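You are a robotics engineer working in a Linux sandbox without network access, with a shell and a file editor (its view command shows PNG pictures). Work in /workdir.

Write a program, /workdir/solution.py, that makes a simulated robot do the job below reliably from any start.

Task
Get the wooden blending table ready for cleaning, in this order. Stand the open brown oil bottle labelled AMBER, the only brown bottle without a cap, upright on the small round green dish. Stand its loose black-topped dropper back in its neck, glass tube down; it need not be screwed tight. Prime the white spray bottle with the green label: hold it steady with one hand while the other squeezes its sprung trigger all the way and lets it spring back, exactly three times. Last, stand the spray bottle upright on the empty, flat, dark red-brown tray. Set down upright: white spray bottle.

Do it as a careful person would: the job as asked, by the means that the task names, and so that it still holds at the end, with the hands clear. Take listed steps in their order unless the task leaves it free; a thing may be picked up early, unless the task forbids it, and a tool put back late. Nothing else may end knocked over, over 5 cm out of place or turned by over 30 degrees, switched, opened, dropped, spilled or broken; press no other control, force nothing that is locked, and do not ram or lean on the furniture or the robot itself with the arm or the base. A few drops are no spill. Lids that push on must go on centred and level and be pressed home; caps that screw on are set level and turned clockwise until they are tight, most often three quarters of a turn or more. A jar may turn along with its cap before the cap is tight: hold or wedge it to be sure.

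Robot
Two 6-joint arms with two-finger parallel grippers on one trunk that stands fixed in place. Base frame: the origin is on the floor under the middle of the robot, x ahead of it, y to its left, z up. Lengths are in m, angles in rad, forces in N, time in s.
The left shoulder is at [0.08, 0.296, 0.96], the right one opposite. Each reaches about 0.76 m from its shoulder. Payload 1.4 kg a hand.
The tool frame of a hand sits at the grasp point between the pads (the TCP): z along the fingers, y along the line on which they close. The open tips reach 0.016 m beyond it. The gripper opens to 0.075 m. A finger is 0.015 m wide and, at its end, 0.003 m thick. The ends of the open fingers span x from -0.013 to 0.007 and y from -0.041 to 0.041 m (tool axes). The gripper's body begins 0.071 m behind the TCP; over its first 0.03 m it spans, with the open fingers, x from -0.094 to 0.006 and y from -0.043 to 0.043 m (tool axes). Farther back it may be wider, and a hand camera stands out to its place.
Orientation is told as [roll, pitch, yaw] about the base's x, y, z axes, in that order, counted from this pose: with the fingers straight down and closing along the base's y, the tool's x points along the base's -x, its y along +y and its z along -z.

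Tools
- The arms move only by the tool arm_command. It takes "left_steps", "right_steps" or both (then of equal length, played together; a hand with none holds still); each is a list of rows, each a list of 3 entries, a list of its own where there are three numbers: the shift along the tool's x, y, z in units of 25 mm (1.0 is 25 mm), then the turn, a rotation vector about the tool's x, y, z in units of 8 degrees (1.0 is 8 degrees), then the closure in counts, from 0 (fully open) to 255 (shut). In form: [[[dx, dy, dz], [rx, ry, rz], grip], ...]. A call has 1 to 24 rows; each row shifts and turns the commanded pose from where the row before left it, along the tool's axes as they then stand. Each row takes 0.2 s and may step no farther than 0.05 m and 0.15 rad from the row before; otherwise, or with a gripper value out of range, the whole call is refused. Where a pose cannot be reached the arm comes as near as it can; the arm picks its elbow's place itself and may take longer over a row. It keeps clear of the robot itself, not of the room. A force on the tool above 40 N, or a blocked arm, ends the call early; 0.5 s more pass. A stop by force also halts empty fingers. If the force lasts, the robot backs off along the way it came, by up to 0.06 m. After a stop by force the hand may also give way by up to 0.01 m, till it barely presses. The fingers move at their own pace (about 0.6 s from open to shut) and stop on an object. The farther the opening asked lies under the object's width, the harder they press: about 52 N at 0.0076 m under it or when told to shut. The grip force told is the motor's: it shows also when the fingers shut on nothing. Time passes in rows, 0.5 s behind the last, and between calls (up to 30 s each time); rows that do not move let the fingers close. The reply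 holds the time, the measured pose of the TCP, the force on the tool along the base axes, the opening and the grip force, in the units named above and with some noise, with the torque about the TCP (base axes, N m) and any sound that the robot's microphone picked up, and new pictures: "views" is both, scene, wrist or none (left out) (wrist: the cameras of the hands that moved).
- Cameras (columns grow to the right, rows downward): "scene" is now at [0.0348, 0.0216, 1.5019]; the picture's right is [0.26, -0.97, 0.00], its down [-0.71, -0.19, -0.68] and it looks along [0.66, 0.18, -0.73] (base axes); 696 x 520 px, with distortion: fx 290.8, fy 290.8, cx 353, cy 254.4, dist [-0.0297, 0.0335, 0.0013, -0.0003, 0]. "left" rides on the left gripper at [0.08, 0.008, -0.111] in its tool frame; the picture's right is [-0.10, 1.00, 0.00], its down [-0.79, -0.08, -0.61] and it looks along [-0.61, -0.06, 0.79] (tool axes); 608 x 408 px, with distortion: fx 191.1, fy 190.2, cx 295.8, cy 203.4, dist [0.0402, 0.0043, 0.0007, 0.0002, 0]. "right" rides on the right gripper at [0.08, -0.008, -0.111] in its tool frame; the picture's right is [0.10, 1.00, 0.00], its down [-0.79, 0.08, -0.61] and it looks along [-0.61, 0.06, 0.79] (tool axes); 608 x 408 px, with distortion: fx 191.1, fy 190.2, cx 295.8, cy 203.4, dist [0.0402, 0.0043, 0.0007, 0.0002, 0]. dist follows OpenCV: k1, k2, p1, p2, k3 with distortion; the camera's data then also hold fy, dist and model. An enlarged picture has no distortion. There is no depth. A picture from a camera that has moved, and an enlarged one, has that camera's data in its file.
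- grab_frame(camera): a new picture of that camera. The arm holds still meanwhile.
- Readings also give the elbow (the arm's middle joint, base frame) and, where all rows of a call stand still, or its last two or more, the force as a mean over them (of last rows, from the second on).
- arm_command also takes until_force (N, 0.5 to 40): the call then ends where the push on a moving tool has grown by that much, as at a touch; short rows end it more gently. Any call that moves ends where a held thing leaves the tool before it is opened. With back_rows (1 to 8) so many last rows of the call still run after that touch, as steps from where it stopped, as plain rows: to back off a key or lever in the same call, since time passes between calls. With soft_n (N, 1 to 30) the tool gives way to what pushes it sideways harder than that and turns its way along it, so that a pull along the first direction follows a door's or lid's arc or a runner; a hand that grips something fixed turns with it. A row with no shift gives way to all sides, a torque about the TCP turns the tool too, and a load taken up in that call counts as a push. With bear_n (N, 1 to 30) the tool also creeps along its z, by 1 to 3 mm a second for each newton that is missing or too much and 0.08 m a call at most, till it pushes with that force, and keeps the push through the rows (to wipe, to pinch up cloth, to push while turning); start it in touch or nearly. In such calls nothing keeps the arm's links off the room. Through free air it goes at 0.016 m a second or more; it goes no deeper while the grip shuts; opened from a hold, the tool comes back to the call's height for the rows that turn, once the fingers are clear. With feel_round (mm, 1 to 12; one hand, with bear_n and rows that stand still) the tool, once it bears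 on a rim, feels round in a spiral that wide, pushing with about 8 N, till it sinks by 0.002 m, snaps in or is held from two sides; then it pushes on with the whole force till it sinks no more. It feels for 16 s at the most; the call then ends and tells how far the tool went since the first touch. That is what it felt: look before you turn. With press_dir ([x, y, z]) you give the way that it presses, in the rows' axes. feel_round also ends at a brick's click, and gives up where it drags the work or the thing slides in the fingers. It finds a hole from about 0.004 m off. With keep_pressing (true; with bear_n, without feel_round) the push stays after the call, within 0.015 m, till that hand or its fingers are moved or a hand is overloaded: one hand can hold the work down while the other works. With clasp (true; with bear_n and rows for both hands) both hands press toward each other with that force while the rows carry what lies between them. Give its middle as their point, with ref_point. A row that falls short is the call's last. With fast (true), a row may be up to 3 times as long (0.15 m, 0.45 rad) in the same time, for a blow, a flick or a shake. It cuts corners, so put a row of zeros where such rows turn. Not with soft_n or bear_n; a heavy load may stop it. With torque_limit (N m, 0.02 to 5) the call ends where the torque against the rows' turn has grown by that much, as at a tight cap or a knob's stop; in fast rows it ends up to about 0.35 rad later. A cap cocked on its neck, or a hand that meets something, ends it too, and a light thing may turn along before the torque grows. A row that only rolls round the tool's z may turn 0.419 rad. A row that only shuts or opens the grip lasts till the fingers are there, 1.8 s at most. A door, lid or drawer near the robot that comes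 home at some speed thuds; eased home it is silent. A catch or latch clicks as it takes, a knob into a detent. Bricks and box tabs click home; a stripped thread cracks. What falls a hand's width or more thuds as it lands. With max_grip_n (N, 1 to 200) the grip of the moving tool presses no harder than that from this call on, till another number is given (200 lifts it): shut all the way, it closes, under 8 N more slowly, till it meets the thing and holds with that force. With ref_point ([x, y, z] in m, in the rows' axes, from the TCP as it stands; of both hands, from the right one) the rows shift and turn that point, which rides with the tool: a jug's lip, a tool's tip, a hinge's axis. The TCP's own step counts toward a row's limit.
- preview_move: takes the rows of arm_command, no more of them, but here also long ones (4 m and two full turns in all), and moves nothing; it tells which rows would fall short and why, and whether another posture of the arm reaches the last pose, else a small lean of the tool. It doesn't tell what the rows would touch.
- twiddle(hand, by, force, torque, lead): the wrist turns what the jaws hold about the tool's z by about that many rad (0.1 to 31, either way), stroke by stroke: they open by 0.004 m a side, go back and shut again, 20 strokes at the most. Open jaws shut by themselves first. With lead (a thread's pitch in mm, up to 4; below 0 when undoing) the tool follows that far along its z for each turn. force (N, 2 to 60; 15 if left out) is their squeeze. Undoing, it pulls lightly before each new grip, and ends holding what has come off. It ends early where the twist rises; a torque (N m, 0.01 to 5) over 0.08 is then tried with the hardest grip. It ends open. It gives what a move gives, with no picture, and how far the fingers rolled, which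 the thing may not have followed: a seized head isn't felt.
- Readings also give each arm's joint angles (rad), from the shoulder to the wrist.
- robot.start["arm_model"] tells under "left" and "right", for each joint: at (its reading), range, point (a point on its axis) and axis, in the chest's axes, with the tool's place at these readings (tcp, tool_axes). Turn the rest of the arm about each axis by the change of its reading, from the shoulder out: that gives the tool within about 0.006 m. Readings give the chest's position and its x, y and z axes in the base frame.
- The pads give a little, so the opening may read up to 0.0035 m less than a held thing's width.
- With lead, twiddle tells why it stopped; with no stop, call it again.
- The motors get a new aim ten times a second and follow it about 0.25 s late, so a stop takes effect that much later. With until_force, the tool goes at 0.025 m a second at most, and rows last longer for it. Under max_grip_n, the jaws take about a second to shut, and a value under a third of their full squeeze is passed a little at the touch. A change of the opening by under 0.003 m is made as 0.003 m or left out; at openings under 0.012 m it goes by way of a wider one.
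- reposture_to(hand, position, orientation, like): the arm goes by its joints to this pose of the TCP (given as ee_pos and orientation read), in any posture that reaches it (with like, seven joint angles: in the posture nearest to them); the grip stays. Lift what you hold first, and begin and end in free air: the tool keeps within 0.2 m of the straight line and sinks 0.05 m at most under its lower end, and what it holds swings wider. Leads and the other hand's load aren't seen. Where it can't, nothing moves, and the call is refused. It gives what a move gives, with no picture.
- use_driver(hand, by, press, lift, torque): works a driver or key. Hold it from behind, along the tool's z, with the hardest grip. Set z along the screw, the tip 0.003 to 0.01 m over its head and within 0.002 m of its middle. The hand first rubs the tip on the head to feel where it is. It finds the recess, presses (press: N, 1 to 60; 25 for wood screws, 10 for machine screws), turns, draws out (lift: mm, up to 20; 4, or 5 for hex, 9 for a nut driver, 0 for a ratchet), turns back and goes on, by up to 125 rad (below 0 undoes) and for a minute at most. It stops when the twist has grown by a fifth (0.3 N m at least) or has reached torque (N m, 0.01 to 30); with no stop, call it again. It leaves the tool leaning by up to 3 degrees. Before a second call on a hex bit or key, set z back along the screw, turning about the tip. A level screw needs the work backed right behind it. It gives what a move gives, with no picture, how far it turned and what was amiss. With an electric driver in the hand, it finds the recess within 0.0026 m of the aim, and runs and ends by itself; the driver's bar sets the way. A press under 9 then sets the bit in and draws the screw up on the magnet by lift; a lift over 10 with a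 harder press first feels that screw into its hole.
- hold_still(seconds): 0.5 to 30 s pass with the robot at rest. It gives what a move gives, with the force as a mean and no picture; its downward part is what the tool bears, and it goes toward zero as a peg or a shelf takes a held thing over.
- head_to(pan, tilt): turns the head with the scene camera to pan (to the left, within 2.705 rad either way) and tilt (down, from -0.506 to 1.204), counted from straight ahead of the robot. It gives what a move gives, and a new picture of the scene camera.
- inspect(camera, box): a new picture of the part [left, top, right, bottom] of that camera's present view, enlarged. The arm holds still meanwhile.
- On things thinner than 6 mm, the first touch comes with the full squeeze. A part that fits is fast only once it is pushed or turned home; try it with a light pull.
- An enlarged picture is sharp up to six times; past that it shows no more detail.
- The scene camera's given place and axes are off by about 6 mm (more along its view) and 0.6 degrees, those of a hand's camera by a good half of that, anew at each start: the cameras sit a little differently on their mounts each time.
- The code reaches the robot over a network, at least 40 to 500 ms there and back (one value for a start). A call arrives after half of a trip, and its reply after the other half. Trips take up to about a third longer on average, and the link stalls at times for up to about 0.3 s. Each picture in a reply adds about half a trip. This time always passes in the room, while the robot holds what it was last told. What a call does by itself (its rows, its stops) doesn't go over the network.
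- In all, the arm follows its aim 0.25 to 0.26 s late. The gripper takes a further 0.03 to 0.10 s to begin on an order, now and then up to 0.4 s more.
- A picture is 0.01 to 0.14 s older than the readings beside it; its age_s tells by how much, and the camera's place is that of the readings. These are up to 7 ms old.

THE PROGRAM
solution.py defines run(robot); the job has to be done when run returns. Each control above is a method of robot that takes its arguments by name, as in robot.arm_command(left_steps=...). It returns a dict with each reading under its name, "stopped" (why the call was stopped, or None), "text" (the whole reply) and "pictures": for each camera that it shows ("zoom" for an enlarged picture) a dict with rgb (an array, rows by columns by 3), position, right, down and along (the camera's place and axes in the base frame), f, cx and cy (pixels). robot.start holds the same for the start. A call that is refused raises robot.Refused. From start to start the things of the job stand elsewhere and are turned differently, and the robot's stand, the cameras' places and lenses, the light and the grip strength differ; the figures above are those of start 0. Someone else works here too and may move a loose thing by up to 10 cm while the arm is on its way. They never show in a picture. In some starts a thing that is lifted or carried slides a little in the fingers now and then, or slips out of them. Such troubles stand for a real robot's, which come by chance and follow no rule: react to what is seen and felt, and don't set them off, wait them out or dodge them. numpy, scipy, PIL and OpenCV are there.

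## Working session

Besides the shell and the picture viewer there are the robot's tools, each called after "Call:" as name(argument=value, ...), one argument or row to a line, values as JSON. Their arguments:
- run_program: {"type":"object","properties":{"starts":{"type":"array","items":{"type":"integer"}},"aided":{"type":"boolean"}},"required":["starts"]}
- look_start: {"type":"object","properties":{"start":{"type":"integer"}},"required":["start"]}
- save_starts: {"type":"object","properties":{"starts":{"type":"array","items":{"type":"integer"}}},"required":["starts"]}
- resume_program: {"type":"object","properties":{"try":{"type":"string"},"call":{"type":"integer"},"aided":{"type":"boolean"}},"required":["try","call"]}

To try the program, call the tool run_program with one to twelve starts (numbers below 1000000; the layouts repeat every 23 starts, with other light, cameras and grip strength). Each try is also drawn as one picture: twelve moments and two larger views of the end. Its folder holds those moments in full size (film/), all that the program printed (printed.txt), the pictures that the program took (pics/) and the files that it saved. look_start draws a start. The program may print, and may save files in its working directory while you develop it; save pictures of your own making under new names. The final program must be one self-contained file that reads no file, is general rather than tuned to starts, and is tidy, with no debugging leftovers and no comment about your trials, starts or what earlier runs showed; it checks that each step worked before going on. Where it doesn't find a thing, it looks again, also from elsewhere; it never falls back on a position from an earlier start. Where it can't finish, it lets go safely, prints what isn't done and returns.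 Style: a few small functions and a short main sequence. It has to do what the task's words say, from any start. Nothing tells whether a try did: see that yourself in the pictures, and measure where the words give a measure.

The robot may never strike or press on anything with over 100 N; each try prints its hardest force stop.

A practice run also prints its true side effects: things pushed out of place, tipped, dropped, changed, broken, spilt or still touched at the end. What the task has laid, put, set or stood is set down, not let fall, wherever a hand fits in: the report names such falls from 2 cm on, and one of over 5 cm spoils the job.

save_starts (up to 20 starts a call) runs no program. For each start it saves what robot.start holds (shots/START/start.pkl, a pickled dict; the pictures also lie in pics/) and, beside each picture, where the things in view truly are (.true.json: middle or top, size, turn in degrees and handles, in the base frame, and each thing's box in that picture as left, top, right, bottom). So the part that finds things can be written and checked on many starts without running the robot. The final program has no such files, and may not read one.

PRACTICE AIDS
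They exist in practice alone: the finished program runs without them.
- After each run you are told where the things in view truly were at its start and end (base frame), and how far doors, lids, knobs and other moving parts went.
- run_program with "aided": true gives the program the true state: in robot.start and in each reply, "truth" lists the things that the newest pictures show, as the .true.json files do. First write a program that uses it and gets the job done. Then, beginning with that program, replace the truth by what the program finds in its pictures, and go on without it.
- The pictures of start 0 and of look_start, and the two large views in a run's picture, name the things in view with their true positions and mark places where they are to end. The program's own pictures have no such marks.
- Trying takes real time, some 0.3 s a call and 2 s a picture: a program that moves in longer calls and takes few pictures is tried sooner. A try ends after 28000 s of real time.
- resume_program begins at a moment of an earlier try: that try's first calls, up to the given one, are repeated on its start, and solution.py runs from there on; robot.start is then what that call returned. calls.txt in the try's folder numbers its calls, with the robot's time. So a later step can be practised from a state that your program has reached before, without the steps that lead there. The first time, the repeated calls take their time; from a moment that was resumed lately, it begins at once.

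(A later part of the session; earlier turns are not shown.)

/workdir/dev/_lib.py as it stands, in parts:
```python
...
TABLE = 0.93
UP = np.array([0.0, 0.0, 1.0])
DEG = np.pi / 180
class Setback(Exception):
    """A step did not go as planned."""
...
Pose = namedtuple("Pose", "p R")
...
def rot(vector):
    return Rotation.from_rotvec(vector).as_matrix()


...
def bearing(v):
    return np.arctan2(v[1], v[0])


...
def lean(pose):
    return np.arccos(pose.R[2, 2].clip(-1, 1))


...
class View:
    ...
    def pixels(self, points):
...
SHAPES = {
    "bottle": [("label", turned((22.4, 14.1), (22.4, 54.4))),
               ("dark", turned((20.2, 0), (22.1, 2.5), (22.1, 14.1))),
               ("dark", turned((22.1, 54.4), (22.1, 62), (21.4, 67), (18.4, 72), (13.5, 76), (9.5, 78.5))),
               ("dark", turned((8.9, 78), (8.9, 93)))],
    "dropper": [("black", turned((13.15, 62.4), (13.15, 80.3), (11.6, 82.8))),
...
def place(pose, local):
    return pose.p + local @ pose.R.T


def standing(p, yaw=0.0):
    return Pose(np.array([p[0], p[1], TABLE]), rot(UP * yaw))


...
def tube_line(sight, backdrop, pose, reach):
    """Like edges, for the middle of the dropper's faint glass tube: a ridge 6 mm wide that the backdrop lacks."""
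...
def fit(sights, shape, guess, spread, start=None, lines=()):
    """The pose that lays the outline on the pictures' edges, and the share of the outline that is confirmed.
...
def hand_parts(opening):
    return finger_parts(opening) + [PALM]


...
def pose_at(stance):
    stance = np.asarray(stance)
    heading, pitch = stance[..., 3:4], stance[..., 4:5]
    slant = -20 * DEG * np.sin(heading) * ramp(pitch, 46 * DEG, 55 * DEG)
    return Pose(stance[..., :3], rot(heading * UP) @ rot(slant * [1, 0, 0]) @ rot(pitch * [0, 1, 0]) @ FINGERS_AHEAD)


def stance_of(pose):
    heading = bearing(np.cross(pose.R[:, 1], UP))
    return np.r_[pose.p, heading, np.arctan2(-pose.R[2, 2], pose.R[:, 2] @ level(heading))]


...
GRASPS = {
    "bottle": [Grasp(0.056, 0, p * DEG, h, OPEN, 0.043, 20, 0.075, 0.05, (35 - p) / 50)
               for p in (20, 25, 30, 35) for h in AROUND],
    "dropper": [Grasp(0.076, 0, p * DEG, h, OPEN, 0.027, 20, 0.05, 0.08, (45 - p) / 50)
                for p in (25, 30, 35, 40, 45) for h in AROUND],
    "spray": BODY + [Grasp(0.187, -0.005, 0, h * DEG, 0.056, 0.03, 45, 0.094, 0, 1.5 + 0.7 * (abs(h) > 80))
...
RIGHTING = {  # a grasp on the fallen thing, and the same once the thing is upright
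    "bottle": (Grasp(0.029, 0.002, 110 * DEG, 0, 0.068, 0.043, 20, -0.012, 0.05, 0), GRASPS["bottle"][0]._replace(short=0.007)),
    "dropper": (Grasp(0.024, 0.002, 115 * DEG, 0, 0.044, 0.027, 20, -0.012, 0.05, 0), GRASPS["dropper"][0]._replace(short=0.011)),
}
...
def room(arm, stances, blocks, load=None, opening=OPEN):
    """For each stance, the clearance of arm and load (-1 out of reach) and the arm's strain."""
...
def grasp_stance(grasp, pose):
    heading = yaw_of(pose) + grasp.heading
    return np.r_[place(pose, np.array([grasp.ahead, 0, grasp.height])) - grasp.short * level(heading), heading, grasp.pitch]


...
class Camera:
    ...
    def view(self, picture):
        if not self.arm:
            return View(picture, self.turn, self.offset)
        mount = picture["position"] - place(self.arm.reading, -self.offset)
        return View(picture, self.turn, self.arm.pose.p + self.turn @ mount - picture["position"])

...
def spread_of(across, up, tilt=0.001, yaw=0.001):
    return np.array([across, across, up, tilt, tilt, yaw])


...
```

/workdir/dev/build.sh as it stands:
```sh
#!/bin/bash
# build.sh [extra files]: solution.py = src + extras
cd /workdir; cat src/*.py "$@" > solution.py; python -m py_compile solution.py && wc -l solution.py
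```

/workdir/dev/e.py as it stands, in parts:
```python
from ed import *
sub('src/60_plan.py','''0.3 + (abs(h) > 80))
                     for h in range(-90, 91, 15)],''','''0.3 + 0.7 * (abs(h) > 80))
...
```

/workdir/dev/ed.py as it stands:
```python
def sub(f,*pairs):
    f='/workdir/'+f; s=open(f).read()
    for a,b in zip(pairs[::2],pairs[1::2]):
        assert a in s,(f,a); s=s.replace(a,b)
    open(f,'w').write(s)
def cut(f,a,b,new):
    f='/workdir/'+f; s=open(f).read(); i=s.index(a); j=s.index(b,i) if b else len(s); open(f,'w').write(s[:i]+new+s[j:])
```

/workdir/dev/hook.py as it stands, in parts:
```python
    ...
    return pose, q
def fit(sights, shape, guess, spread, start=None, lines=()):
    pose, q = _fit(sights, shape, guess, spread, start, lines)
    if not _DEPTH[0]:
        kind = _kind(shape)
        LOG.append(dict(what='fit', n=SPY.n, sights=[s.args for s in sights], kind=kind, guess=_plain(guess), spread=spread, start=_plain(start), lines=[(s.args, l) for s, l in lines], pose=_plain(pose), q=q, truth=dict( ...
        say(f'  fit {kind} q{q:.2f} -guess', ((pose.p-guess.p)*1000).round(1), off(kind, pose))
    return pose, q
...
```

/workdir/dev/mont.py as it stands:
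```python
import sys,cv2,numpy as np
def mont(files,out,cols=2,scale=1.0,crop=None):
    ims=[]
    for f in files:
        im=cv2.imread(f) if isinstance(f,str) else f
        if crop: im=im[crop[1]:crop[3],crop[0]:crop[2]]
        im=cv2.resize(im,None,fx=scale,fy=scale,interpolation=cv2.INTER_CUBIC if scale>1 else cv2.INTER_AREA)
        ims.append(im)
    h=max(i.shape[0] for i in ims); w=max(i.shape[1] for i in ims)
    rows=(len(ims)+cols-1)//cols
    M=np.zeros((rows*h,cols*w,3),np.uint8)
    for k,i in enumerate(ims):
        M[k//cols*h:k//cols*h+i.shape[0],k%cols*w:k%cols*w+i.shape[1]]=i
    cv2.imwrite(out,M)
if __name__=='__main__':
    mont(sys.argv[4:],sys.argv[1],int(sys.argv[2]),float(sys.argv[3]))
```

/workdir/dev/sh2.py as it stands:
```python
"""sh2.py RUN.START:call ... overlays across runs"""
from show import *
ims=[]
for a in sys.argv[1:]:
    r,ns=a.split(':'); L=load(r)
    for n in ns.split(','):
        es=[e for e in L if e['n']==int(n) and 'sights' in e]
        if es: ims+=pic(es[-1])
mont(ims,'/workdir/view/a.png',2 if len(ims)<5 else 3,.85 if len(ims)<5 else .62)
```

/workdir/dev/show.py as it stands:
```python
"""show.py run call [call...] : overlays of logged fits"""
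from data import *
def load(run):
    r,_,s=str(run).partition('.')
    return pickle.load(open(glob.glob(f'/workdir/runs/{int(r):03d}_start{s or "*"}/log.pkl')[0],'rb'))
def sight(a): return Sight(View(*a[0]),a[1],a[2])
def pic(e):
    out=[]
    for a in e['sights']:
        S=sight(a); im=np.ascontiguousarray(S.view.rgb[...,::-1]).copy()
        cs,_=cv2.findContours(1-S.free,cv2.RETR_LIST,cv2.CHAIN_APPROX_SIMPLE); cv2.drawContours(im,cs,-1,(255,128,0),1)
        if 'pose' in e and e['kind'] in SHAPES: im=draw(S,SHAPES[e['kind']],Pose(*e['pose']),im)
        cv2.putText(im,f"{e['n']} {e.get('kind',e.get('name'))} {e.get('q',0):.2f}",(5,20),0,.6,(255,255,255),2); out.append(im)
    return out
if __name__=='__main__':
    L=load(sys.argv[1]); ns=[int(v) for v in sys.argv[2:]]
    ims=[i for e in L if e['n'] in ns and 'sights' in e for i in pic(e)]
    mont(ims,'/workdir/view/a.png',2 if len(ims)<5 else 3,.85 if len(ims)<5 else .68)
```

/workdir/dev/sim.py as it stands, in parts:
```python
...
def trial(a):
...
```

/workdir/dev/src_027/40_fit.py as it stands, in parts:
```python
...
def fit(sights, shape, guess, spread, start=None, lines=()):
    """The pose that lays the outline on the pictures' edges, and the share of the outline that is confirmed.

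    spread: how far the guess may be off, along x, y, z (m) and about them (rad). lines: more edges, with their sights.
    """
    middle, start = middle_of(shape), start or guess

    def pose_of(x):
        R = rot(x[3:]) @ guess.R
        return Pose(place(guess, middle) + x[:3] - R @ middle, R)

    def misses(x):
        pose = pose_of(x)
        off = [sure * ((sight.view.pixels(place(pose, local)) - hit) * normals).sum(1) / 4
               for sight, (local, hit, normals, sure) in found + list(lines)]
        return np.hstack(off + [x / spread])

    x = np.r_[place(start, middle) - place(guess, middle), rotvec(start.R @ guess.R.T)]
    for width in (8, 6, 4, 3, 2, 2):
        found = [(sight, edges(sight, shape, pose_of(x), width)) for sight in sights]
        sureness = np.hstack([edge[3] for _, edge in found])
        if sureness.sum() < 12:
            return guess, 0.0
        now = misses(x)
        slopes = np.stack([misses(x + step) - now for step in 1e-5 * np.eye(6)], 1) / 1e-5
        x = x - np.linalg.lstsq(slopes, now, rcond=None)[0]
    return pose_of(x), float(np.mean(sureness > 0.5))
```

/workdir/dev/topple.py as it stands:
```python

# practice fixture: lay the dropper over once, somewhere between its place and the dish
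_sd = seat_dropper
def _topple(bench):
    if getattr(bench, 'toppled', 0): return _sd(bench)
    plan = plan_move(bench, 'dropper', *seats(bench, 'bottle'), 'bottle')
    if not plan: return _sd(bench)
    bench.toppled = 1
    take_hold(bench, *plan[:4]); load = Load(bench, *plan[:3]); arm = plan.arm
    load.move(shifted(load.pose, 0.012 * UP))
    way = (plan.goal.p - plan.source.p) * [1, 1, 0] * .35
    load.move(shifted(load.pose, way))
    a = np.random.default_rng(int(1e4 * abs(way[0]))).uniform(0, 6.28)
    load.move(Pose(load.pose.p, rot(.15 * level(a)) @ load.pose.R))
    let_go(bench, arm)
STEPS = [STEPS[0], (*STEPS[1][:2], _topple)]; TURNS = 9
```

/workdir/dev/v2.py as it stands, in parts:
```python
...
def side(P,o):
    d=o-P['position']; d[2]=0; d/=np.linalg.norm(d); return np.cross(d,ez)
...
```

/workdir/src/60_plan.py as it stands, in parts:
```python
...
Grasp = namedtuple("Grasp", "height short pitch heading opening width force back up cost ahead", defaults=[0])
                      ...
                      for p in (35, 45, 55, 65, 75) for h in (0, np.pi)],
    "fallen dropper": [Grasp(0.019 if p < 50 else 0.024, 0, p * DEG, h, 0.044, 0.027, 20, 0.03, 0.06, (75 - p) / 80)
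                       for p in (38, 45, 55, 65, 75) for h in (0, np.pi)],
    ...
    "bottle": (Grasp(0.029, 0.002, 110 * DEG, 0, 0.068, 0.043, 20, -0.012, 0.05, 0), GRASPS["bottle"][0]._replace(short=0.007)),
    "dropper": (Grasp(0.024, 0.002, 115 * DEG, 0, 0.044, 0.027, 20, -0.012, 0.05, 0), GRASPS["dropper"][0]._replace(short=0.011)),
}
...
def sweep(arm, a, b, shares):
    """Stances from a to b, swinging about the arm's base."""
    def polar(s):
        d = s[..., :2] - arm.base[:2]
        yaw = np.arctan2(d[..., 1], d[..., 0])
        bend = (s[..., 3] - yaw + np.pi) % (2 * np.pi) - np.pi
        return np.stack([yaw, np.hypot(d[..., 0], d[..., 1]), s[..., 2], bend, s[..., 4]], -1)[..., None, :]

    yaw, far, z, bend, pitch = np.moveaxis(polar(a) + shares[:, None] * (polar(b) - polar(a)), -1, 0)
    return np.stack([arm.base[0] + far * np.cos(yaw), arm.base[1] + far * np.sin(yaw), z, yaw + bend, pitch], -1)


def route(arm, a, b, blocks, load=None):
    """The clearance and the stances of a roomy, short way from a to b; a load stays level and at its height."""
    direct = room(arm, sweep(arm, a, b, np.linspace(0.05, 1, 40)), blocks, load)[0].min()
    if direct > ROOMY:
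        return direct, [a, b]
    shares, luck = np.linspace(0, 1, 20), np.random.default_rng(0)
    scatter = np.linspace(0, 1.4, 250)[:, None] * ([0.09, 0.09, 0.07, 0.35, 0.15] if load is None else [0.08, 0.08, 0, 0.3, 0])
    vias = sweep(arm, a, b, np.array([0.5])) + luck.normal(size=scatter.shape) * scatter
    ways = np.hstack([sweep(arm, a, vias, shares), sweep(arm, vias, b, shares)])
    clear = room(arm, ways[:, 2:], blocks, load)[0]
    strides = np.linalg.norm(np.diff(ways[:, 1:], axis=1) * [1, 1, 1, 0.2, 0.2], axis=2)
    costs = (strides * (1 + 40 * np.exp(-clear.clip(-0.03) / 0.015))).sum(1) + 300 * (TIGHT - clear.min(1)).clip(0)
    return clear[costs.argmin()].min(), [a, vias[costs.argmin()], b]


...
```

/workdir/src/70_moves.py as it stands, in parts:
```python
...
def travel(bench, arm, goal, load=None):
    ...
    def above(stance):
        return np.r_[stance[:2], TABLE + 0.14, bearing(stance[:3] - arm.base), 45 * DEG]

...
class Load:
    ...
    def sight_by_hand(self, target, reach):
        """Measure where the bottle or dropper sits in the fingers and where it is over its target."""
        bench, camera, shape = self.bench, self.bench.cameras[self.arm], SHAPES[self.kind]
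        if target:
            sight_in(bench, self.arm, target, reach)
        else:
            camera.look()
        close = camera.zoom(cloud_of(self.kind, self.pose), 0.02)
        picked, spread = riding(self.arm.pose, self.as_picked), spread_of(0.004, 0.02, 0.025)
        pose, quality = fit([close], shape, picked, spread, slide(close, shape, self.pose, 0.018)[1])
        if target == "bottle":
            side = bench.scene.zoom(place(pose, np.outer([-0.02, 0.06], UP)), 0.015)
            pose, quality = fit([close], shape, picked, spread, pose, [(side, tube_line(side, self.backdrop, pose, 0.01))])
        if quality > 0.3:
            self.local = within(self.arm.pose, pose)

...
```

```bash
cd /workdir; for s in 1 2 4; do echo == $s; grep -E 'locate fallen|PLAN (up|lay)|shut left' runs/030_start$s/log.txt | cut -c1-130 | head -32; done; for s in 1 2; do grep -E 'REL|tube px|fit dropper' runs/030_start$s/log.txt | sed -n 6,16p| cut -c1-140; done
```

```text
== 1
#36 t42 shut left 0.0443 18.7 shift [ 1.8 -8.5  0.8] turn [-0.6 -0.6 -2. ]
#84 t92 shut left 0.0257 19.5 shift [-4.9 -7.7  2.7] turn [-1.2 -0.1 -1.8]
#98 t106   locate fallen dropper q0.71 -guess [  5.  -11.1  -0. ] -true [ 4.5 -6.9 -5. ] lean 0.0/90 yaw 124/-147
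#101 t106 PLAN up fallen dropper left h124->18 [0.553 0.457]
#106 t124   locate fallen dropper q0.65 -guess [-0.5  0.9 -0. ] -true [ 4.1 -6.  -5. ] lean 0.0/90 yaw 124/-147
#108 t124   locate fallen dropper q0.78 -guess [-5.4  2.7 -3.7] -true [-0.8 -4.3 -8.7] lean 0.0/90 yaw 124/-147
#116 t132   locate fallen dropper q0.64 -guess [ 3.2 -2.   1.6] -true [ 7.7 -8.9 -3.5] lean 0.0/90 yaw 124/-147
#122 t141 shut left 0.0262 18.4 shift [ 0.7 -8.8  3.9] turn [ 1.  -0.9 -1.9]
== 2
#34 t35 shut left 0.0428 17.2 shift [-6.   6.4  2.2] turn [ 0.6 -3.  -1.2]
#92 t93 shut left 0.0266 16.0 shift [-7.5 -0.   4.4] turn [ 1.3 -2.6 -1.9]
#106 t107   locate fallen dropper q0.60 -guess [-2.1 -0.5 -0. ] -true [ 7.4  2.7 -5. ] lean 0.0/90 yaw 110/20
#109 t107 PLAN up fallen dropper left h110->-3 [0.438 0.28 ]
#114 t122   locate fallen dropper q0.70 -guess [ 0.8 -2.6 -0. ] -true [ 8.2  0.1 -5. ] lean 0.0/90 yaw 110/20
#116 t122   locate fallen dropper q0.77 -guess [ 0.8 -4.2 -2. ] -true [ 8.3 -1.5 -7. ] lean 0.0/90 yaw 110/20
#121 t127   locate fallen dropper q0.66 -guess [-0.   0.8 -1. ] -true [ 7.4  3.5 -6. ] lean 0.0/90 yaw 110/20
#127 t135 shut left 0.0269 16.4 shift [-7.6  6.6  6.3] turn [ 3.3  1.1 -0.5]
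== 4
#44 t56 shut left 0.0563 43.3 shift [10.4  3.1 -4.1] turn [-0.5  2.7  0.6]
#117 t159 shut left 0.043 16.1 shift [12.1  0.3 -1.7] turn [ 0.1  3.6 -2.1]
#168 t226 shut left 0.0262 16.6 shift [11.8 -4.2  1. ] turn [ 0.2  3.7 -1.7]
#182 t241   locate fallen dropper q0.80 -guess [ 2.8 -0.7 -0. ] -true [ 1.6  0.3 -5. ] lean 0.0/90 yaw -137/-47
#185 t241 PLAN lay fallen dropper left p55 h43->30 [0.583 0.243] [0.455 0.09 ]
#189 t260   locate fallen dropper q0.83 -guess [ 0.  -0.1 -0. ] -true [ 1.6  0.2 -5. ] lean 0.0/90 yaw -137/-47
#191 t260   locate fallen dropper q0.65 -guess [-0.3 -1.9 -1.6] -true [ 1.3 -1.6 -6.6] lean 0.0/90 yaw -137/-47
#199 t271   locate fallen dropper q0.51 -guess [-1.  -0.2  2.1] -true [ 0.6  0.1 -2.9] lean 0.0/90 yaw -137/-47
#203 t278 shut left 0.0269 16.1 shift [13.1  2.3 -2.2] turn [-1.8  2.3 -0.2]
#221 t303   locate fallen dropper q0.77 -guess [ 1.8  7.2 -0. ] -true [ 2.2  1.8 -5. ] lean 0.0/90 yaw -150/-60
#224 t303 PLAN up fallen dropper left h-150->-27 [0.457 0.097]
#232 t327   locate fallen dropper q0.77 -guess [-1.1 -5.  -2.8] -true [ 1.1 -3.2 -7.8] lean 0.0/90 yaw -150/-60
#238 t335   locate fallen dropper q0.57 -guess [0.8 2.5 2.7] -true [ 3.   4.3 -2.3] lean 0.0/90 yaw -150/-60
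#242 t343 shut left 0.0271 16.2 shift [12.3  3.8 -1.9] turn [ 2.7 -0.9 -0.5]
#649 t816   locate fallen dropper q0.42 -guess [-1.1  0.4  0. ] -true [360.3 141.3  -6. ] lean 0.0/90 yaw 29/-102
#650 t816   locate fallen dropper q0.39 -guess [-6.1 -3.7 -0. ] -true [246.5 414.7  -6. ] lean 0.0/90 yaw 23/-102
#651 t816   locate fallen dropper q0.80 -guess [-12.3  -0.2  -0. ] -true [ 3.2  1.9 -6. ] lean 0.0/90 yaw -12/-102
#654 t816 PLAN lay fallen dropper left p75 h-32->-120 [0.468 0.08 ] [0.46 0.09]
#658 t840   locate fallen dropper q0.82 -guess [-0.1  0.  -0. ] -true [ 3.1  2.  -6. ] lean 0.0/90 yaw -13/-102
#660 t840   locate fallen dropper q0.68 -guess [-0.4  3.   1.2] -true [ 2.8  4.9 -4.8] lean 0.0/90 yaw -12/-102
#664 t846   locate fallen dropper q0.31 -guess [-3.3 -1.6 -0.7] -true [-0.1  0.3 -6.7] lean 0.0/90 yaw -12/-102
#670 t855 shut left 0.0309 16.2 shift [15.8  1.  -2.3] turn [ 0.1  3.5 -1.2]
#691 t888   locate fallen dropper q0.78 -guess [-14.6 -10.   -0. ] -true [ 8.6  1.3 -7. ] lean 0.0/94 yaw -106/163
#694 t888 PLAN up fallen dropper left h-116->-30 [0.445 0.08 ]
#699 t908   locate fallen dropper q0.61 -guess [ 0.   0.4 -0. ] -true [ 8.7  1.6 -7. ] lean 0.0/94 yaw -106/163
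#701 t908   locate fallen dropper q0.62 -guess [ -1.1  -5.5 -13.4] -true [  7.6  -4.2 -20.4] lean 0.0/94 yaw -106/163
#708 t918   locate fallen dropper q0.34 -guess [-4.9  3.2  3.7] -true [ 1.7  4.5 -1.3] lean 0.0/90 yaw -106/157
#725 t943   locate fallen dropper q0.77 -guess [-4.   3.3 -0. ] -true [ 4.7  3.9 -5. ] lean 0.0/90 yaw -113/157
#728 t943 PLAN up fallen dropper left h-113->-30 [0.441 0.083]
#735 t963   locate fallen dropper q0.77 -guess [ 2.6 -5.  -3.4] -true [ 7.2 -1.1 -8.4] lean 0.0/90 yaw -113/157
#741 t972   locate fallen dropper q0.57 -guess [-2.5  1.6  0.8] -true [ 2.1  5.5 -4.2] lean 0.0/90 yaw -113/157
#745 t979 shut left 0.0269 16.5 shift [12.2  5.7  0.7] turn [ 2.   1.5 -0.3]
#134 t161   fit dropper q0.94 -guess [7.6 2.1 5.7] -true [11.1 -3.2  3.2] lean 1.7/1
#137 t164   fit dropper q0.90 -guess [8.  0.3 5.1] -true [13.2 -5.2  3.8] lean 2.2/1
#140 t167   fit dropper q0.90 -guess [ 9.  -1.4  5.3] -true [14.5 -5.5  3.5] lean 3.2/1
#148 t174   fit dropper q0.92 -guess [ 8.8 -3.4  4.8] -true [14.3 -8.7  0.5] lean 2.7/0
#149 t174   tube px [28.6 26.8] sure 2.0
#149 t174   fit dropper q0.51 -guess [-3.5  0.5  3.4] -true [ 3.4 -6.  -0.8] lean 0.9/0
#149 t174 REL est [ -1.1  -1.8 114.6] err [-0.1  0.2 -0.4]
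#155 t178   fit dropper q0.94 -guess [ 8.6 -3.1  5.4] -true [15.1 -9.   0.4] lean 1.9/1
#156 t178   tube px [30.6 27.4] sure 2.0
#156 t178   fit dropper q0.54 -guess [-4.   1.6  4.3] -true [ 4.3 -6.  -0.7] lean 0.7/1
#156 t178 REL est [  1.8  -1.7 112.7] err [ 0.8  0.3 -0.3]
#138 t153   fit dropper q0.92 -guess [ 7.1 -0.3  6.8] -true [12.2  2.4  3.5] lean 4.4/5
#141 t156   fit dropper q0.96 -guess [ 8.4 -3.6  6.5] -true [11.8  0.7  5.4] lean 1.5/1
#144 t158   fit dropper q0.99 -guess [ 6.9 -5.   6.3] -true [10.7 -1.7  5.6] lean 2.8/1
#147 t161   fit dropper q0.99 -guess [ 6.5 -6.1  7.1] -true [ 9.1 -1.9  5. ] lean 2.9/2
#155 t167   fit dropper q0.97 -guess [ 4.3 -7.3  6. ] -true [12.3 -5.3 -0.4] lean 1.8/0
#156 t167   tube px [26.8 23.8] sure 1.83
#156 t167   fit dropper q0.49 -guess [0.7 2.5 4.7] -true [ 9.4  1.9 -1.7] lean 1.2/0
#156 t167 REL est [  8.1   0.6 107.7] err [ 1.1 -1.4 -1.3]
#160 t169   fit dropper q0.94 -guess [ 3.7 -7.   6. ] -true [12.2 -5.1 -0.4] lean 2.7/1
#161 t169   tube px [28.3 23.9] sure 1.83
#161 t169   fit dropper q0.51 -guess [-0.2  3.2  5. ] -true [ 9.2  2.  -1.3] lean 0.5/1
```

```bash
cd /workdir/dev; python sh2.py 30.4:238,252,263,264 30.1:134 30.2:138 2>&1 | tail -3
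```

```text
(no output)
```

View /workdir/view/a.png

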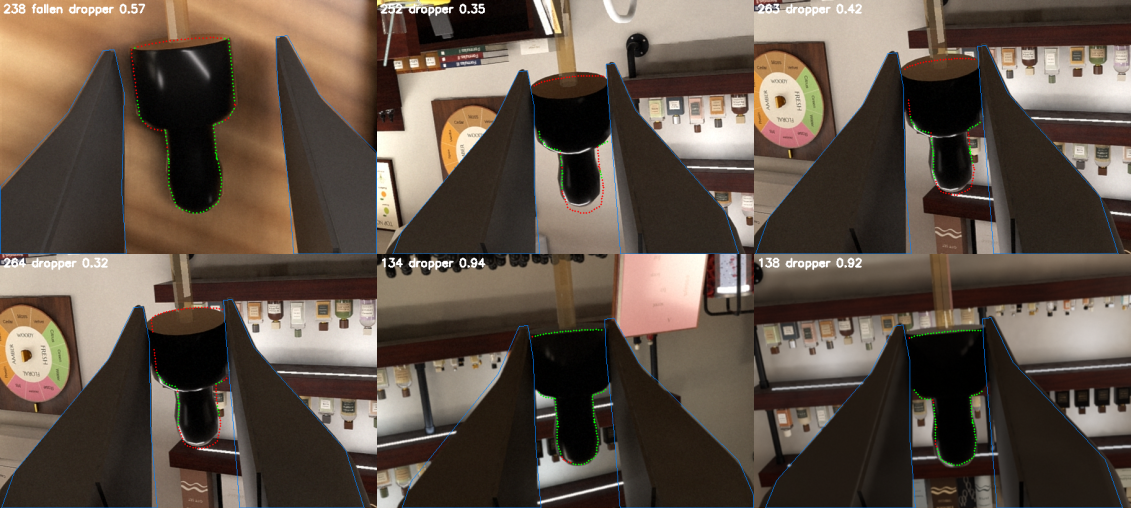

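```bash
cd /workdir/dev; cat tb.py | head -40; cat data.py | head -50; python - <<'E'
import pickle
L=pickle.load(open('/workdir/runs/030_start4/log.pkl','rb'))
e=[e for e in L if e['n']==264 and e['what']=='fit'][0]
print(e['truth']['dropper'])
E
```

```text
"""tb.py RUN.S:calls : tube lines"""
from show import *
ims=[]
for a in sys.argv[1:]:
    r,ns=a.split(':'); L=load(r)
    for n in ns.split(','):
        e=[e for e in L if e['n']==int(n) and e.get('lines')][-1]; P=Pose(*e['pose'])
        for args,l in e['lines']:
            S=sight(args); im=np.ascontiguousarray(S.view.rgb[...,::-1]).copy()
            for q in l[1][::5]: cv2.circle(im,tuple(int(v) for v in q),2,(0,255,0),-1)
            for q in S.view.pixels(place(P,np.outer([0,.055],UP))): cv2.circle(im,tuple(int(v) for v in q),3,(255,0,255),1)
            cv2.putText(im,f"{r} {n} {l[3].mean():.2f}",(5,20),0,.6,(255,255,255),2)
            w=im.shape[1]//2; ims.append(cv2.resize(im[:,w-170:w+170],(340,440)))
mont(ims,'/workdir/view/a.png',4,.85)
import pickle,json,sys,glob,numpy as np
sys.path.insert(0,'/workdir/dev')
np.set_printoptions(precision=3,suppress=True,linewidth=170)
from mont import mont
def lib():
    src=''.join(open(f).read() for f in sorted(glob.glob('/workdir/src/*.py')))
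    open('/workdir/dev/_lib.py','w').write(src)
lib()
from _lib import *
DROP={3:(.52,.45),9:(.52,.4),13:(.47,.5)}
KEY={'dropper bottle':'amber','card dish':'dish','dropper cap':'dropper','trigger bottle of glass cleaner':'spray','card tray':'tray'}
def truth(things,s=None):
    T={}
    for t in things:
        k=KEY.get(t['name'])
        if k and k not in T and not (k=='dropper' and t['centre'][2]>1.0): T[k]=(np.array([*t['centre'][:2],TABLE]),(t['yaw']+180)*DEG)
    if 'dropper' not in T and s is not None: T['dropper']=(np.array([*DROP[s%23],TABLE]),0)
    return T
def shot(s):
    d=pickle.load(open(f'/workdir/shots/{s}/start.pkl','rb'))
    return d,truth(json.load(open(f'/workdir/shots/{s}/pics/000_scene.true.json'))['things'],s)
def draw(sight,shape,pose,im=None,col=None):
    im=np.ascontiguousarray(sight.view.rgb[...,::-1]).copy() if im is None else im
    if col is None:
        local,hit,n,sure=edges(sight,shape,pose,2)
        for p,s in zip(sight.view.pixels(place(pose,local)),sure): cv2.circle(im,tuple(np.round(p).astype(int)),1,(0,255,0) if s>.5 else (0,0,255),-1)
    else:
        for _,_,px,_ in outline(sight.view,shape,pose):
            for p in px: cv2.circle(im,tuple(np.round(p).astype(int)),1,col,-1)
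    return im
[{'name': 'dropper cap', 'centre': [0.453, 0.241, 1.1], 'size': [0.028, 0.028, 0.11], 'yaw': 152.0, 'tilt': 10, 'foot_top_z': [1.043, 1.157]}, {'name': 'dropper cap', 'centre': [0.712, 0.407, 1.004], 'size': [0.028, 0.028, 0.11], 'yaw': -43.0, 'tilt': 0, 'foot_top_z': [0.949, 1.059]}, {'name': 'dropper cap', 'centre': [0.718, 0.456, 1.004], 'size': [0.028, 0.028, 0.11], 'yaw': -133.0, 'tilt': 0, 'foot_top_z': [0.949, 1.059]}, {'name': 'dropper cap', 'centre': [0.718, 0.509, 1.004], 'size': [0.028, 0.028, 0.11], 'yaw': 72.0, 'tilt': 0, 'foot_top_z': [0.949, 1.059]}, {'name': 'dropper cap', 'centre': [0.83, 0.237, 1.004], 'size': [0.028, 0.028, 0.11], 'yaw': 162.0, 'tilt': 0, 'foot_top_z': [0.949, 1.059]}]
```

```bash
cd /workdir/dev; cat show.py | head -30; cat > w1.py <<'E'
"""w1.py RUN.S ... : refit the held dropper with variants; prints lean estimate vs truth"""
from show import *
def tr(e,p): return min(e['truth']['dropper'],key=lambda t:np.linalg.norm(np.array(t['centre'])-p))
shape=SHAPES['dropper']
for r in sys.argv[1:]:
    L=load(r); n=0
    for i,e in enumerate(L):
        if e['what']=='fit' and e.get('lines'):
            close=sight(e['sights'][0]); side=sight(e['lines'][0][0]); l=e['lines'][0][1]
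            g=Pose(*e['guess']); st=Pose(*e['start']); t=tr(e,g.p); out=f"{r} #{e['n']} true {t['tilt']:2d} sure {l[3].mean():.1f}:"
            for tilt,w in ((.025,1),(.1,1),(.025,3),(.1,3)):
                P,q=fit([close],shape,g,spread_of(.004,.02,tilt),st,[(side,(*l[:3],l[3]*w))])
                res=((side.view.pixels(place(P,l[0]))-l[1])*l[2]).sum(1)
                out+=f" | {lean(P)/DEG:4.1f} q{q:.2f} res{res[[0,-1]].round(0)}"
            print(out); n+=1
            if n>7: break
E
python w1.py 30.4 30.1 27.31 27.33 27.38 25.28
```

```text
"""show.py run call [call...] : overlays of logged fits"""
from data import *
def load(run):
    r,_,s=str(run).partition('.')
    return pickle.load(open(glob.glob(f'/workdir/runs/{int(r):03d}_start{s or "*"}/log.pkl')[0],'rb'))
def sight(a): return Sight(View(*a[0]),a[1],a[2])
def pic(e):
    out=[]
    for a in e['sights']:
        S=sight(a); im=np.ascontiguousarray(S.view.rgb[...,::-1]).copy()
        cs,_=cv2.findContours(1-S.free,cv2.RETR_LIST,cv2.CHAIN_APPROX_SIMPLE); cv2.drawContours(im,cs,-1,(255,128,0),1)
        if 'pose' in e and e['kind'] in SHAPES: im=draw(S,SHAPES[e['kind']],Pose(*e['pose']),im)
        cv2.putText(im,f"{e['n']} {e.get('kind',e.get('name'))} {e.get('q',0):.2f}",(5,20),0,.6,(255,255,255),2); out.append(im)
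    return out
if __name__=='__main__':
    L=load(sys.argv[1]); ns=[int(v) for v in sys.argv[2:]]
    ims=[i for e in L if e['n'] in ns and 'sights' in e for i in pic(e)]
    mont(ims,'/workdir/view/a.png',2 if len(ims)<5 else 3,.85 if len(ims)<5 else .68)
30.4 #264 true 10 sure 1.7: |  4.0 q0.32 res[-1.  2.] |  8.9 q0.50 res[ 0. -0.] |  5.5 q0.38 res[-0.  0.] |  8.8 q0.44 res[ 0. -0.]
30.4 #270 true  6 sure 1.0: |  4.2 q0.28 res[-0.  1.] |  3.1 q0.43 res[ 1. -3.] |  3.7 q0.28 res[-0.  0.] |  3.8 q0.32 res[-0.  0.]
30.4 #279 true  6 sure 1.6: |  2.3 q0.47 res[-2.  3.] |  5.4 q0.56 res[-0.  1.] |  4.1 q0.52 res[-0.  0.] |  5.7 q0.60 res[-0.  0.]
30.4 #301 true 10 sure 1.6: |  5.3 q0.42 res[-2.  2.] |  8.9 q0.48 res[-1.  1.] |  7.4 q0.42 res[-0.  0.] |  9.7 q0.50 res[-0.  0.]
30.4 #306 true  7 sure 1.4: |  0.8 q0.34 res[-1.  3.] |  4.6 q0.54 res[-0.  1.] |  1.5 q0.35 res[-0.  1.] |  4.8 q0.53 res[-0.  0.]
30.4 #315 true  8 sure 1.7: |  0.3 q0.26 res[-1.  1.] |  6.4 q0.47 res[ 0. -1.] |  1.1 q0.28 res[-0.  0.] |  6.2 q0.42 res[ 0. -0.]
30.4 #338 true 10 sure 1.7: |  3.8 q0.40 res[-1.  2.] |  8.4 q0.46 res[0. 0.] |  5.3 q0.42 res[-0.  0.] |  8.4 q0.45 res[0. 0.]
30.4 #343 true  7 sure 1.4: |  1.8 q0.20 res[-1.  2.] |  5.2 q0.41 res[ 0. -1.] |  0.7 q0.24 res[-0.  0.] |  4.9 q0.37 res[ 0. -0.]
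30.1 #149 true  0 sure 2.0: |  0.9 q0.51 res[ 0. -0.] |  6.5 q0.63 res[-0.  0.] |  1.3 q0.54 res[ 0. -0.] |  6.7 q0.60 res[-0.  0.]
30.1 #156 true  1 sure 2.0: |  0.7 q0.54 res[ 0. -0.] |  4.9 q0.57 res[ 0. -0.] |  0.5 q0.60 res[ 0. -0.] |  4.9 q0.59 res[ 0. -0.]
30.1 #163 true  1 sure 2.0: |  0.5 q0.55 res[ 0. -0.] |  5.2 q0.61 res[-0.  0.] |  0.5 q0.54 res[ 0. -0.] |  5.4 q0.61 res[-0.  0.]
27.31 #164 true  1 sure 2.0: |  0.9 q0.90 res[ 0. -0.] |  1.0 q0.92 res[ 0. -0.] |  1.4 q0.91 res[ 0. -0.] |  1.0 q0.91 res[ 0. -0.]
27.31 #173 true  1 sure 2.0: |  0.3 q0.93 res[ 0. -0.] |  0.4 q0.94 res[ 0. -0.] |  0.2 q0.94 res[ 0. -0.] |  0.9 q0.89 res[ 0. -0.]
27.33 #108 true  0 sure 2.0: |  1.2 q0.95 res[ 0. -0.] |  2.0 q1.00 res[ 0. -0.] |  1.1 q0.93 res[ 0. -0.] |  1.8 q0.96 res[ 0. -0.]
27.33 #116 true  1 sure 2.0: |  0.4 q0.96 res[ 0. -0.] |  0.6 q1.00 res[ 0. -0.] |  0.6 q0.95 res[ 0. -0.] |  0.6 q0.97 res[ 0. -0.]
27.38 #104 true  1 sure 2.0: |  0.9 q0.84 res[ 0. -0.] |  1.1 q0.86 res[ 0. -0.] |  0.9 q0.81 res[-0.  0.] |  0.9 q0.81 res[ 0. -0.]
27.38 #110 true  0 sure 2.0: |  0.1 q0.84 res[ 0. -0.] |  0.3 q0.85 res[ 0. -0.] |  0.2 q0.81 res[ 0. -0.] |  0.2 q0.81 res[ 0. -0.]
25.28 #158 true  0 sure 2.0: |  0.6 q0.89 res[ 1. -1.] |  0.7 q0.90 res[ 1. -1.] |  1.7 q0.84 res[ 0. -0.] |  2.0 q0.82 res[ 0. -0.]
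25.28 #167 true  0 sure 2.0: |  0.8 q0.88 res[ 1. -1.] |  0.6 q0.87 res[ 1. -1.] |  1.1 q0.82 res[ 0. -0.] |  1.4 q0.82 res[ 0. -0.]
25.28 #174 true  1 sure 2.0: |  0.5 q0.87 res[ 0. -0.] |  0.7 q0.91 res[ 0. -1.] |  0.8 q0.84 res[ 0. -0.] |  0.4 q0.84 res[ 0. -0.]
25.28 #194 true  0 sure 2.0: |  1.2 q0.88 res[ 1. -1.] |  0.8 q0.86 res[ 1. -1.] |  1.5 q0.80 res[ 0. -0.] |  1.8 q0.80 res[ 0. -0.]
25.28 #202 true  1 sure 2.0: |  1.3 q0.84 res[ 1. -1.] |  0.9 q0.85 res[ 0. -1.] |  0.6 q0.82 res[ 0. -0.] |  0.6 q0.84 res[ 0. -0.]
25.28 #210 true  0 sure 2.0: |  0.9 q0.89 res[ 0. -0.] |  1.5 q0.89 res[ 0. -0.] |  1.0 q0.88 res[ 0. -0.] |  0.5 q0.89 res[ 0. -0.]
25.28 #219 true  1 sure 2.0: |  0.3 q0.91 res[ 0. -0.] |  0.2 q0.91 res[ 0. -0.] |  0.4 q0.90 res[ 0. -0.] |  0.4 q0.91 res[ 0. -0.]
25.28 #243 true  1 sure 2.0: |  1.0 q0.83 res[ 1. -1.] |  1.4 q0.83 res[ 1. -1.] |  2.1 q0.77 res[ 0. -0.] |  2.2 q0.75 res[ 0. -0.]
```

```bash
cd /workdir/dev; python - <<'E'
from ed import *
sub('src/40_fit.py',
"def fit(sights, shape, guess, spread, start=None, lines=()):", "def fit(sights, shape, guess, spread, start=None, lines=(), axes=np.eye(3)):",
"spread: how far the guess may be off, along x, y, z (m) and about them (rad). lines: more edges, with their sights.",
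"spread: how far the guess may be off, along the axes (m) and about them (rad). lines: more edges, with their sights.",
"return np.hstack(off + [x / spread])", "return np.hstack(off + [(x.reshape(2, 3) @ axes).ravel() / spread])")
sub('dev/hook.py', "def fit(sights, shape, guess, spread, start=None, lines=()):\n    pose, q = _fit(sights, shape, guess, spread, start, lines)", "def fit(sights, shape, guess, spread, start=None, lines=(), axes=np.eye(3)):\n    pose, q = _fit(sights, shape, guess, spread, start, lines, axes)")
E
cat > w1.py <<'E'
"""w1.py RUN.S ... : refit the held dropper with variants; prints lean estimate vs truth"""
from show import *
def tr(e,p): return min(e['truth']['dropper'],key=lambda t:np.linalg.norm(np.array(t['centre'])-p))
shape=SHAPES['dropper']; E=[]
for r in sys.argv[1:]:
    L=load(r); n=0
    for i,e in enumerate(L):
        if e['what']=='fit' and e.get('lines'):
            close=sight(e['sights'][0]); side=sight(e['lines'][0][0]); l=e['lines'][0][1]
            g=Pose(*e['guess']); st=Pose(*e['start']); t=tr(e,g.p); out=f"{r} #{e['n']} true {t['tilt']:2d} sure {l[3].mean():.1f}:"
            axes=rot(UP*bearing(g.p-close.view.position)); row=[t['tilt']]
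            for tx,ty,w in ((.025,.025,1),(.02,.06,1),(.015,.1,1),(.015,.1,2),(.025,.1,2)):
                P,q=fit([close],shape,g,np.array([.004,.004,.02,tx,ty,.001]),st,[(side,(*l[:3],l[3]*w))],axes)
                out+=f" | {lean(P)/DEG:4.1f} q{q:.2f}"; row.append(lean(P)/DEG)
            E.append(row); n+=1
            if r.startswith('30') or max(abs(np.array(row)-row[0]))>2.5: print(out)
            if n>5: break
E=np.array(E); d=E[:,1:]-E[:,:1]; print(len(E),'rms normal',np.sqrt((d[E[:,0]<3]**2).mean(0)),'max',abs(d[E[:,0]<3]).max(0),'tilted',np.sqrt((d[E[:,0]>=3]**2).mean(0)))
E
python w1.py 30.4 30.1 30.2 $(cd ../runs; ls -d 02[5-7]_* | sed 's/^0//; s/_start/./')
```

```text
30.4 #264 true 10 sure 1.7: |  4.0 q0.32 |  7.9 q0.56 |  8.1 q0.57 |  7.6 q0.51 |  8.1 q0.48
30.4 #270 true  6 sure 1.0: |  4.2 q0.28 |  1.7 q0.44 |  1.5 q0.51 |  3.5 q0.30 |  3.4 q0.34
30.4 #279 true  6 sure 1.6: |  2.3 q0.47 |  4.9 q0.53 |  5.3 q0.58 |  5.5 q0.60 |  5.6 q0.61
30.4 #301 true 10 sure 1.6: |  5.3 q0.42 |  8.2 q0.47 |  8.7 q0.48 |  9.4 q0.47 |  9.4 q0.47
30.4 #306 true  7 sure 1.4: |  0.8 q0.34 |  3.7 q0.52 |  4.1 q0.55 |  4.3 q0.54 |  4.5 q0.53
30.4 #315 true  8 sure 1.7: |  0.3 q0.26 |  5.1 q0.42 |  5.4 q0.46 |  4.9 q0.40 |  5.5 q0.41
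30.1 #149 true  0 sure 2.0: |  0.9 q0.51 |  2.7 q0.54 |  1.7 q0.52 |  1.9 q0.55 |  4.7 q0.66
30.1 #156 true  1 sure 2.0: |  0.7 q0.54 |  0.6 q0.53 |  0.6 q0.53 |  0.5 q0.60 |  1.0 q0.61
30.1 #163 true  1 sure 2.0: |  0.5 q0.55 |  0.8 q0.55 |  0.3 q0.52 |  0.5 q0.52 |  2.9 q0.59
30.2 #156 true  0 sure 1.8: |  1.2 q0.49 |  1.0 q0.49 |  1.0 q0.49 |  0.7 q0.49 |  1.1 q0.51
30.2 #161 true  1 sure 1.8: |  0.5 q0.51 |  0.7 q0.51 |  0.7 q0.52 |  0.7 q0.52 |  0.6 q0.51
27.39 #112 true  3 sure 2.0: |  0.9 q0.88 |  1.0 q0.87 |  0.9 q0.87 |  0.6 q0.77 |  0.5 q0.79
71 rms normal [0.612 0.714 0.713 0.822 0.981] max [1.244 2.746 1.766 2.095 4.672] tilted [4.695 2.523 2.377 2.088 1.944]
```

```bash
cd /workdir/dev; python - <<'E'
from ed import *
sub('src/70_moves.py',
"""            pose, quality = fit([close], shape, picked, spread, pose, [(side, tube_line(side, self.backdrop, pose, 0.01))])
""",
"""            line = tube_line(side, self.backdrop, pose, 0.01)
            spread[3:5] = 0.015, 0.025 + 0.04 * line[3].mean()  # the tube shows how it has swung between the pads
            pose, quality = fit([close], shape, picked, spread, pose, [(side, line)], rot(stance_of(self.arm.pose)[3] * UP))
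""")
sub('src/60_plan.py',
"Grasp(0.019 if p < 50 else 0.024,", "Grasp(0.019 if p < 50 else 0.022,",
"Grasp(0.024, 0.002, 115 * DEG", "Grasp(0.0215, 0.002, 115 * DEG",
"_replace(short=0.011)", "_replace(short=0.0085)")
E
cat > dbg.py <<'E'
import sim, sys, traceback
from sim import M
oi=M.Setback.__init__
def si(self,*a):
    oi(self,*a); print(a,[f.name for f in traceback.extract_stack()[-7:-1]],{k:v.p.round(2)[:2] for k,v in sim.B.things.items()},file=sys.stderr)
M.Setback.__init__=si
print(sim.trial((int(sys.argv[1]),int(sys.argv[2]))))
E
FALL=dropper python dbg.py 17 0 2>&1 | cut -c1-330 | head -4; FALL=dropper python dbg.py 8 0 2>&1 | cut -c1-330 | head -2;  FALL=dropper python dbg.py 21 0 2>&1 | cut -c1-330 | head -2
```

```text
('there is no way to reach and carry the thing',) ['run', 'seat_dropper', 'bring', 'clear_away', 'carry', 'carry'] {'dish': array([ 0.43, -0.12]), 'tray': array([ 0.54, -0.37]), 'fallen dropper': array([0.5 , 0.08]), 'spray': array([ 0.56, -0.19]), 'bottle': array([ 0.43, -0.12])}
('there is no way to reach and carry the thing',) ['run', 'seat_dropper', 'bring', 'clear_away', 'carry', 'carry'] {'dish': array([ 0.43, -0.12]), 'tray': array([ 0.54, -0.37]), 'fallen dropper': array([0.5 , 0.08]), 'spray': array([ 0.56, -0.19]), 'bottle': array([ 0.43, -0.12])}
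('there is no way to reach and carry the thing',) ['run', 'seat_dropper', 'bring', 'clear_away', 'carry', 'carry'] {'dish': array([ 0.43, -0.12]), 'tray': array([ 0.54, -0.37]), 'fallen dropper': array([0.5 , 0.08]), 'spray': array([ 0.56, -0.19]), 'bottle': array([ 0.43, -0.12])}
('there is no way to reach and carry the thing',) ['run', 'seat_dropper', 'bring', 'clear_away', 'carry', 'carry'] {'dish': array([ 0.43, -0.12]), 'tray': array([ 0.54, -0.37]), 'fallen dropper': array([0.5 , 0.08]), 'spray': array([ 0.56, -0.19]), 'bottle': array([ 0.43, -0.12])}
('the fallen dropper is out of reach',) ['<module>', 'trial', 'run', 'seat_dropper', 'bring'] {'fallen dropper': array([0.53, 0.11]), 'bottle': array([0.5 , 0.05]), 'tray': array([ 0.5 , -0.35]), 'dish': array([0.5 , 0.05]), 'spray': array([0.57, 0.24])}
('the fallen dropper is out of reach',) ['<module>', 'trial', 'run', 'seat_dropper', 'bring'] {'fallen dropper': array([0.53, 0.11]), 'bottle': array([0.5 , 0.05]), 'tray': array([ 0.5 , -0.35]), 'dish': array([0.5 , 0.05]), 'spray': array([0.57, 0.24])}
('the fallen dropper is out of reach',) ['<module>', 'trial', 'run', 'seat_dropper', 'bring'] {'fallen dropper': array([0.43, 0.31]), 'bottle': array([0.39, 0.25]), 'tray': array([ 0.56, -0.22]), 'dish': array([0.39, 0.25]), 'spray': array([ 0.46, -0.12])}
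('the fallen dropper is out of reach',) ['<module>', 'trial', 'run', 'seat_dropper', 'bring'] {'fallen dropper': array([0.43, 0.31]), 'bottle': array([0.39, 0.25]), 'tray': array([ 0.56, -0.22]), 'dish': array([0.39, 0.25]), 'spray': array([ 0.46, -0.12])}
```

```bash
cd /workdir/dev; python - <<'E'
from data import *
for g in (RIGHTING['dropper'][0], *GRASPS['fallen dropper'][::2], RIGHTING['bottle'][0], *GRASPS['fallen bottle'][::2]):
    out=[]
    for h in (0,45,90):
        P=pose_at(grasp_stance(g,standing([.5,0],h*DEG))); pts=place(P,np.vstack(hand_parts(g.opening))); out.append(round((pts[:,2].min()-TABLE)*1000,1))
    print(round(g.pitch/DEG),g.height,g.opening,out)
E
```

```text
115 0.0215 0.044 [np.float64(3.2), np.float64(-1.6), np.float64(-3.2)]
38 0.019 0.044 [np.float64(4.4), np.float64(4.4), np.float64(4.4)]
45 0.019 0.044 [np.float64(3.4), np.float64(3.4), np.float64(3.4)]
55 0.022 0.044 [np.float64(5.5), np.float64(-0.2), np.float64(-2.1)]
65 0.022 0.044 [np.float64(5.0), np.float64(-0.6), np.float64(-2.6)]
75 0.022 0.044 [np.float64(5.0), np.float64(-0.6), np.float64(-2.5)]
110 0.029 0.068 [np.float64(10.9), np.float64(3.1), np.float64(0.4)]
35 0.025 0.068 [np.float64(10.9), np.float64(10.9), np.float64(10.9)]
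45 0.025 0.068 [np.float64(9.4), np.float64(9.4), np.float64(9.4)]
55 0.029 0.068 [np.float64(12.5), np.float64(3.9), np.float64(0.8)]
65 0.029 0.068 [np.float64(12.0), np.float64(3.4), np.float64(0.3)]
75 0.029 0.068 [np.float64(12.0), np.float64(3.5), np.float64(0.4)]
```

```bash
cd /workdir/dev; python - <<'E'
from ed import *
sub('src/60_plan.py',
"Grasp(0.019 if p < 50 else 0.022,", "Grasp(0.019 if p < 50 else 0.024,",
"Grasp(0.0215, 0.002, 115 * DEG", "Grasp(0.024, 0.002, 115 * DEG",
"_replace(short=0.0085)", "_replace(short=0.011)")
E
FALL=dropper python dbg.py 17 0 2>&1 | cut -c1-330 | head -2
```

```text
('the right arm has no clear way',) ['stand_up', 'stand_up', 'take_hold', 'close_in', 'travel', 'legs'] {'bottle': array([ 0.43, -0.12]), 'tray': array([ 0.54, -0.37]), 'dish': array([ 0.43, -0.12]), 'spray': array([ 0.56, -0.19]), 'fallen dropper': array([0.5 , 0.08])}
('the right arm has no clear way',) ['stand_up', 'stand_up', 'take_hold', 'close_in', 'travel', 'legs'] {'bottle': array([ 0.43, -0.12]), 'tray': array([ 0.54, -0.37]), 'dish': array([ 0.43, -0.12]), 'spray': array([ 0.56, -0.19]), 'fallen dropper': array([0.5 , 0.08])}
```

```bash
cd /workdir/dev; python - <<'E'
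from ed import *
sub('src/60_plan.py',
'''"""Stances from a to b, swinging about the arm's base."""''', '''"""Stances from a to b, swinging about the arm's base; a share is one number, or one for each coordinate."""''',
"polar(a) + shares[:, None] * (polar(b) - polar(a))", "polar(a) + shares.reshape(len(shares), -1) * (polar(b) - polar(a))",
"""    vias = sweep(arm, a, b, np.array([0.5])) + luck.normal(size=scatter.shape) * scatter
""",
"""    vias = sweep(arm, a, b, np.array([0.5])) + luck.normal(size=scatter.shape) * scatter
    vias = np.vstack([vias, sweep(arm, a, b, luck.integers(0, 3, (60, 5)) / 2)])
""")
E
FALL=dropper python dbg.py 17 0 2>&1 | cut -c1-330 | head -2; python sim.py 'range(23)' '[0,1]'
```

```text
('the right arm has no clear way',) ['stand_up', 'stand_up', 'take_hold', 'close_in', 'travel', 'legs'] {'tray': array([ 0.54, -0.37]), 'spray': array([ 0.56, -0.19]), 'fallen dropper': array([0.5 , 0.08]), 'bottle': array([ 0.43, -0.12]), 'dish': array([ 0.43, -0.12])}
('the right arm has no clear way',) ['stand_up', 'stand_up', 'take_hold', 'close_in', 'travel', 'legs'] {'tray': array([ 0.54, -0.37]), 'spray': array([ 0.56, -0.19]), 'fallen dropper': array([0.5 , 0.08]), 'bottle': array([ 0.43, -0.12]), 'dish': array([ 0.43, -0.12])}
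ok 46 of 46 mean carries 3.847826086956522 neck 0.8913043478260869
```

```bash
cd /workdir/dev; cat > dbg2.py <<'E'
import sim, sys
from sim import M, np
orr=M.route
def r(arm,a,b,blocks,load=None):
    c,s=orr(arm,a,b,blocks,load)
    if c<.002: print(arm.side,c,a,b,M.room(arm,b,blocks,load),M.room(arm,a,blocks,load),file=sys.stderr)
    return c,s
M.route=r
print(sim.trial((int(sys.argv[1]),int(sys.argv[2]))))
E
FALL=dropper python dbg2.py 17 0 2>&1 | cut -c1-330 | head -2
```

```text
right -1.0 [ 0.233 -0.4    1.15  -0.524  0.698] [0.504 0.072 1.07  0.698 0.785] (array(-1.), array(2.)) (array(0.221), array(0.))
right -1.0 [ 0.233 -0.4    1.15  -0.524  0.698] [0.504 0.072 1.07  0.698 0.785] (array(-1.), array(2.)) (array(0.221), array(0.))
```

```bash
cd /workdir/dev; python - <<'E'
from ed import *
sub('src/70_moves.py', "TABLE + 0.14, bearing(stance[:3] - arm.base), 45 * DEG]", "TABLE + 0.14, bearing(stance[:3] - arm.base), 35 * DEG]")
E
FALL=dropper python dbg2.py 17 0 2>&1 | cut -c1-330 | head -2; cd ..; dev/build.sh dev/hook.py
```

```text
(True, 0, '17/0 2s [[0.5  0.08] -69] UP:r  ')
1639 solution.py
```

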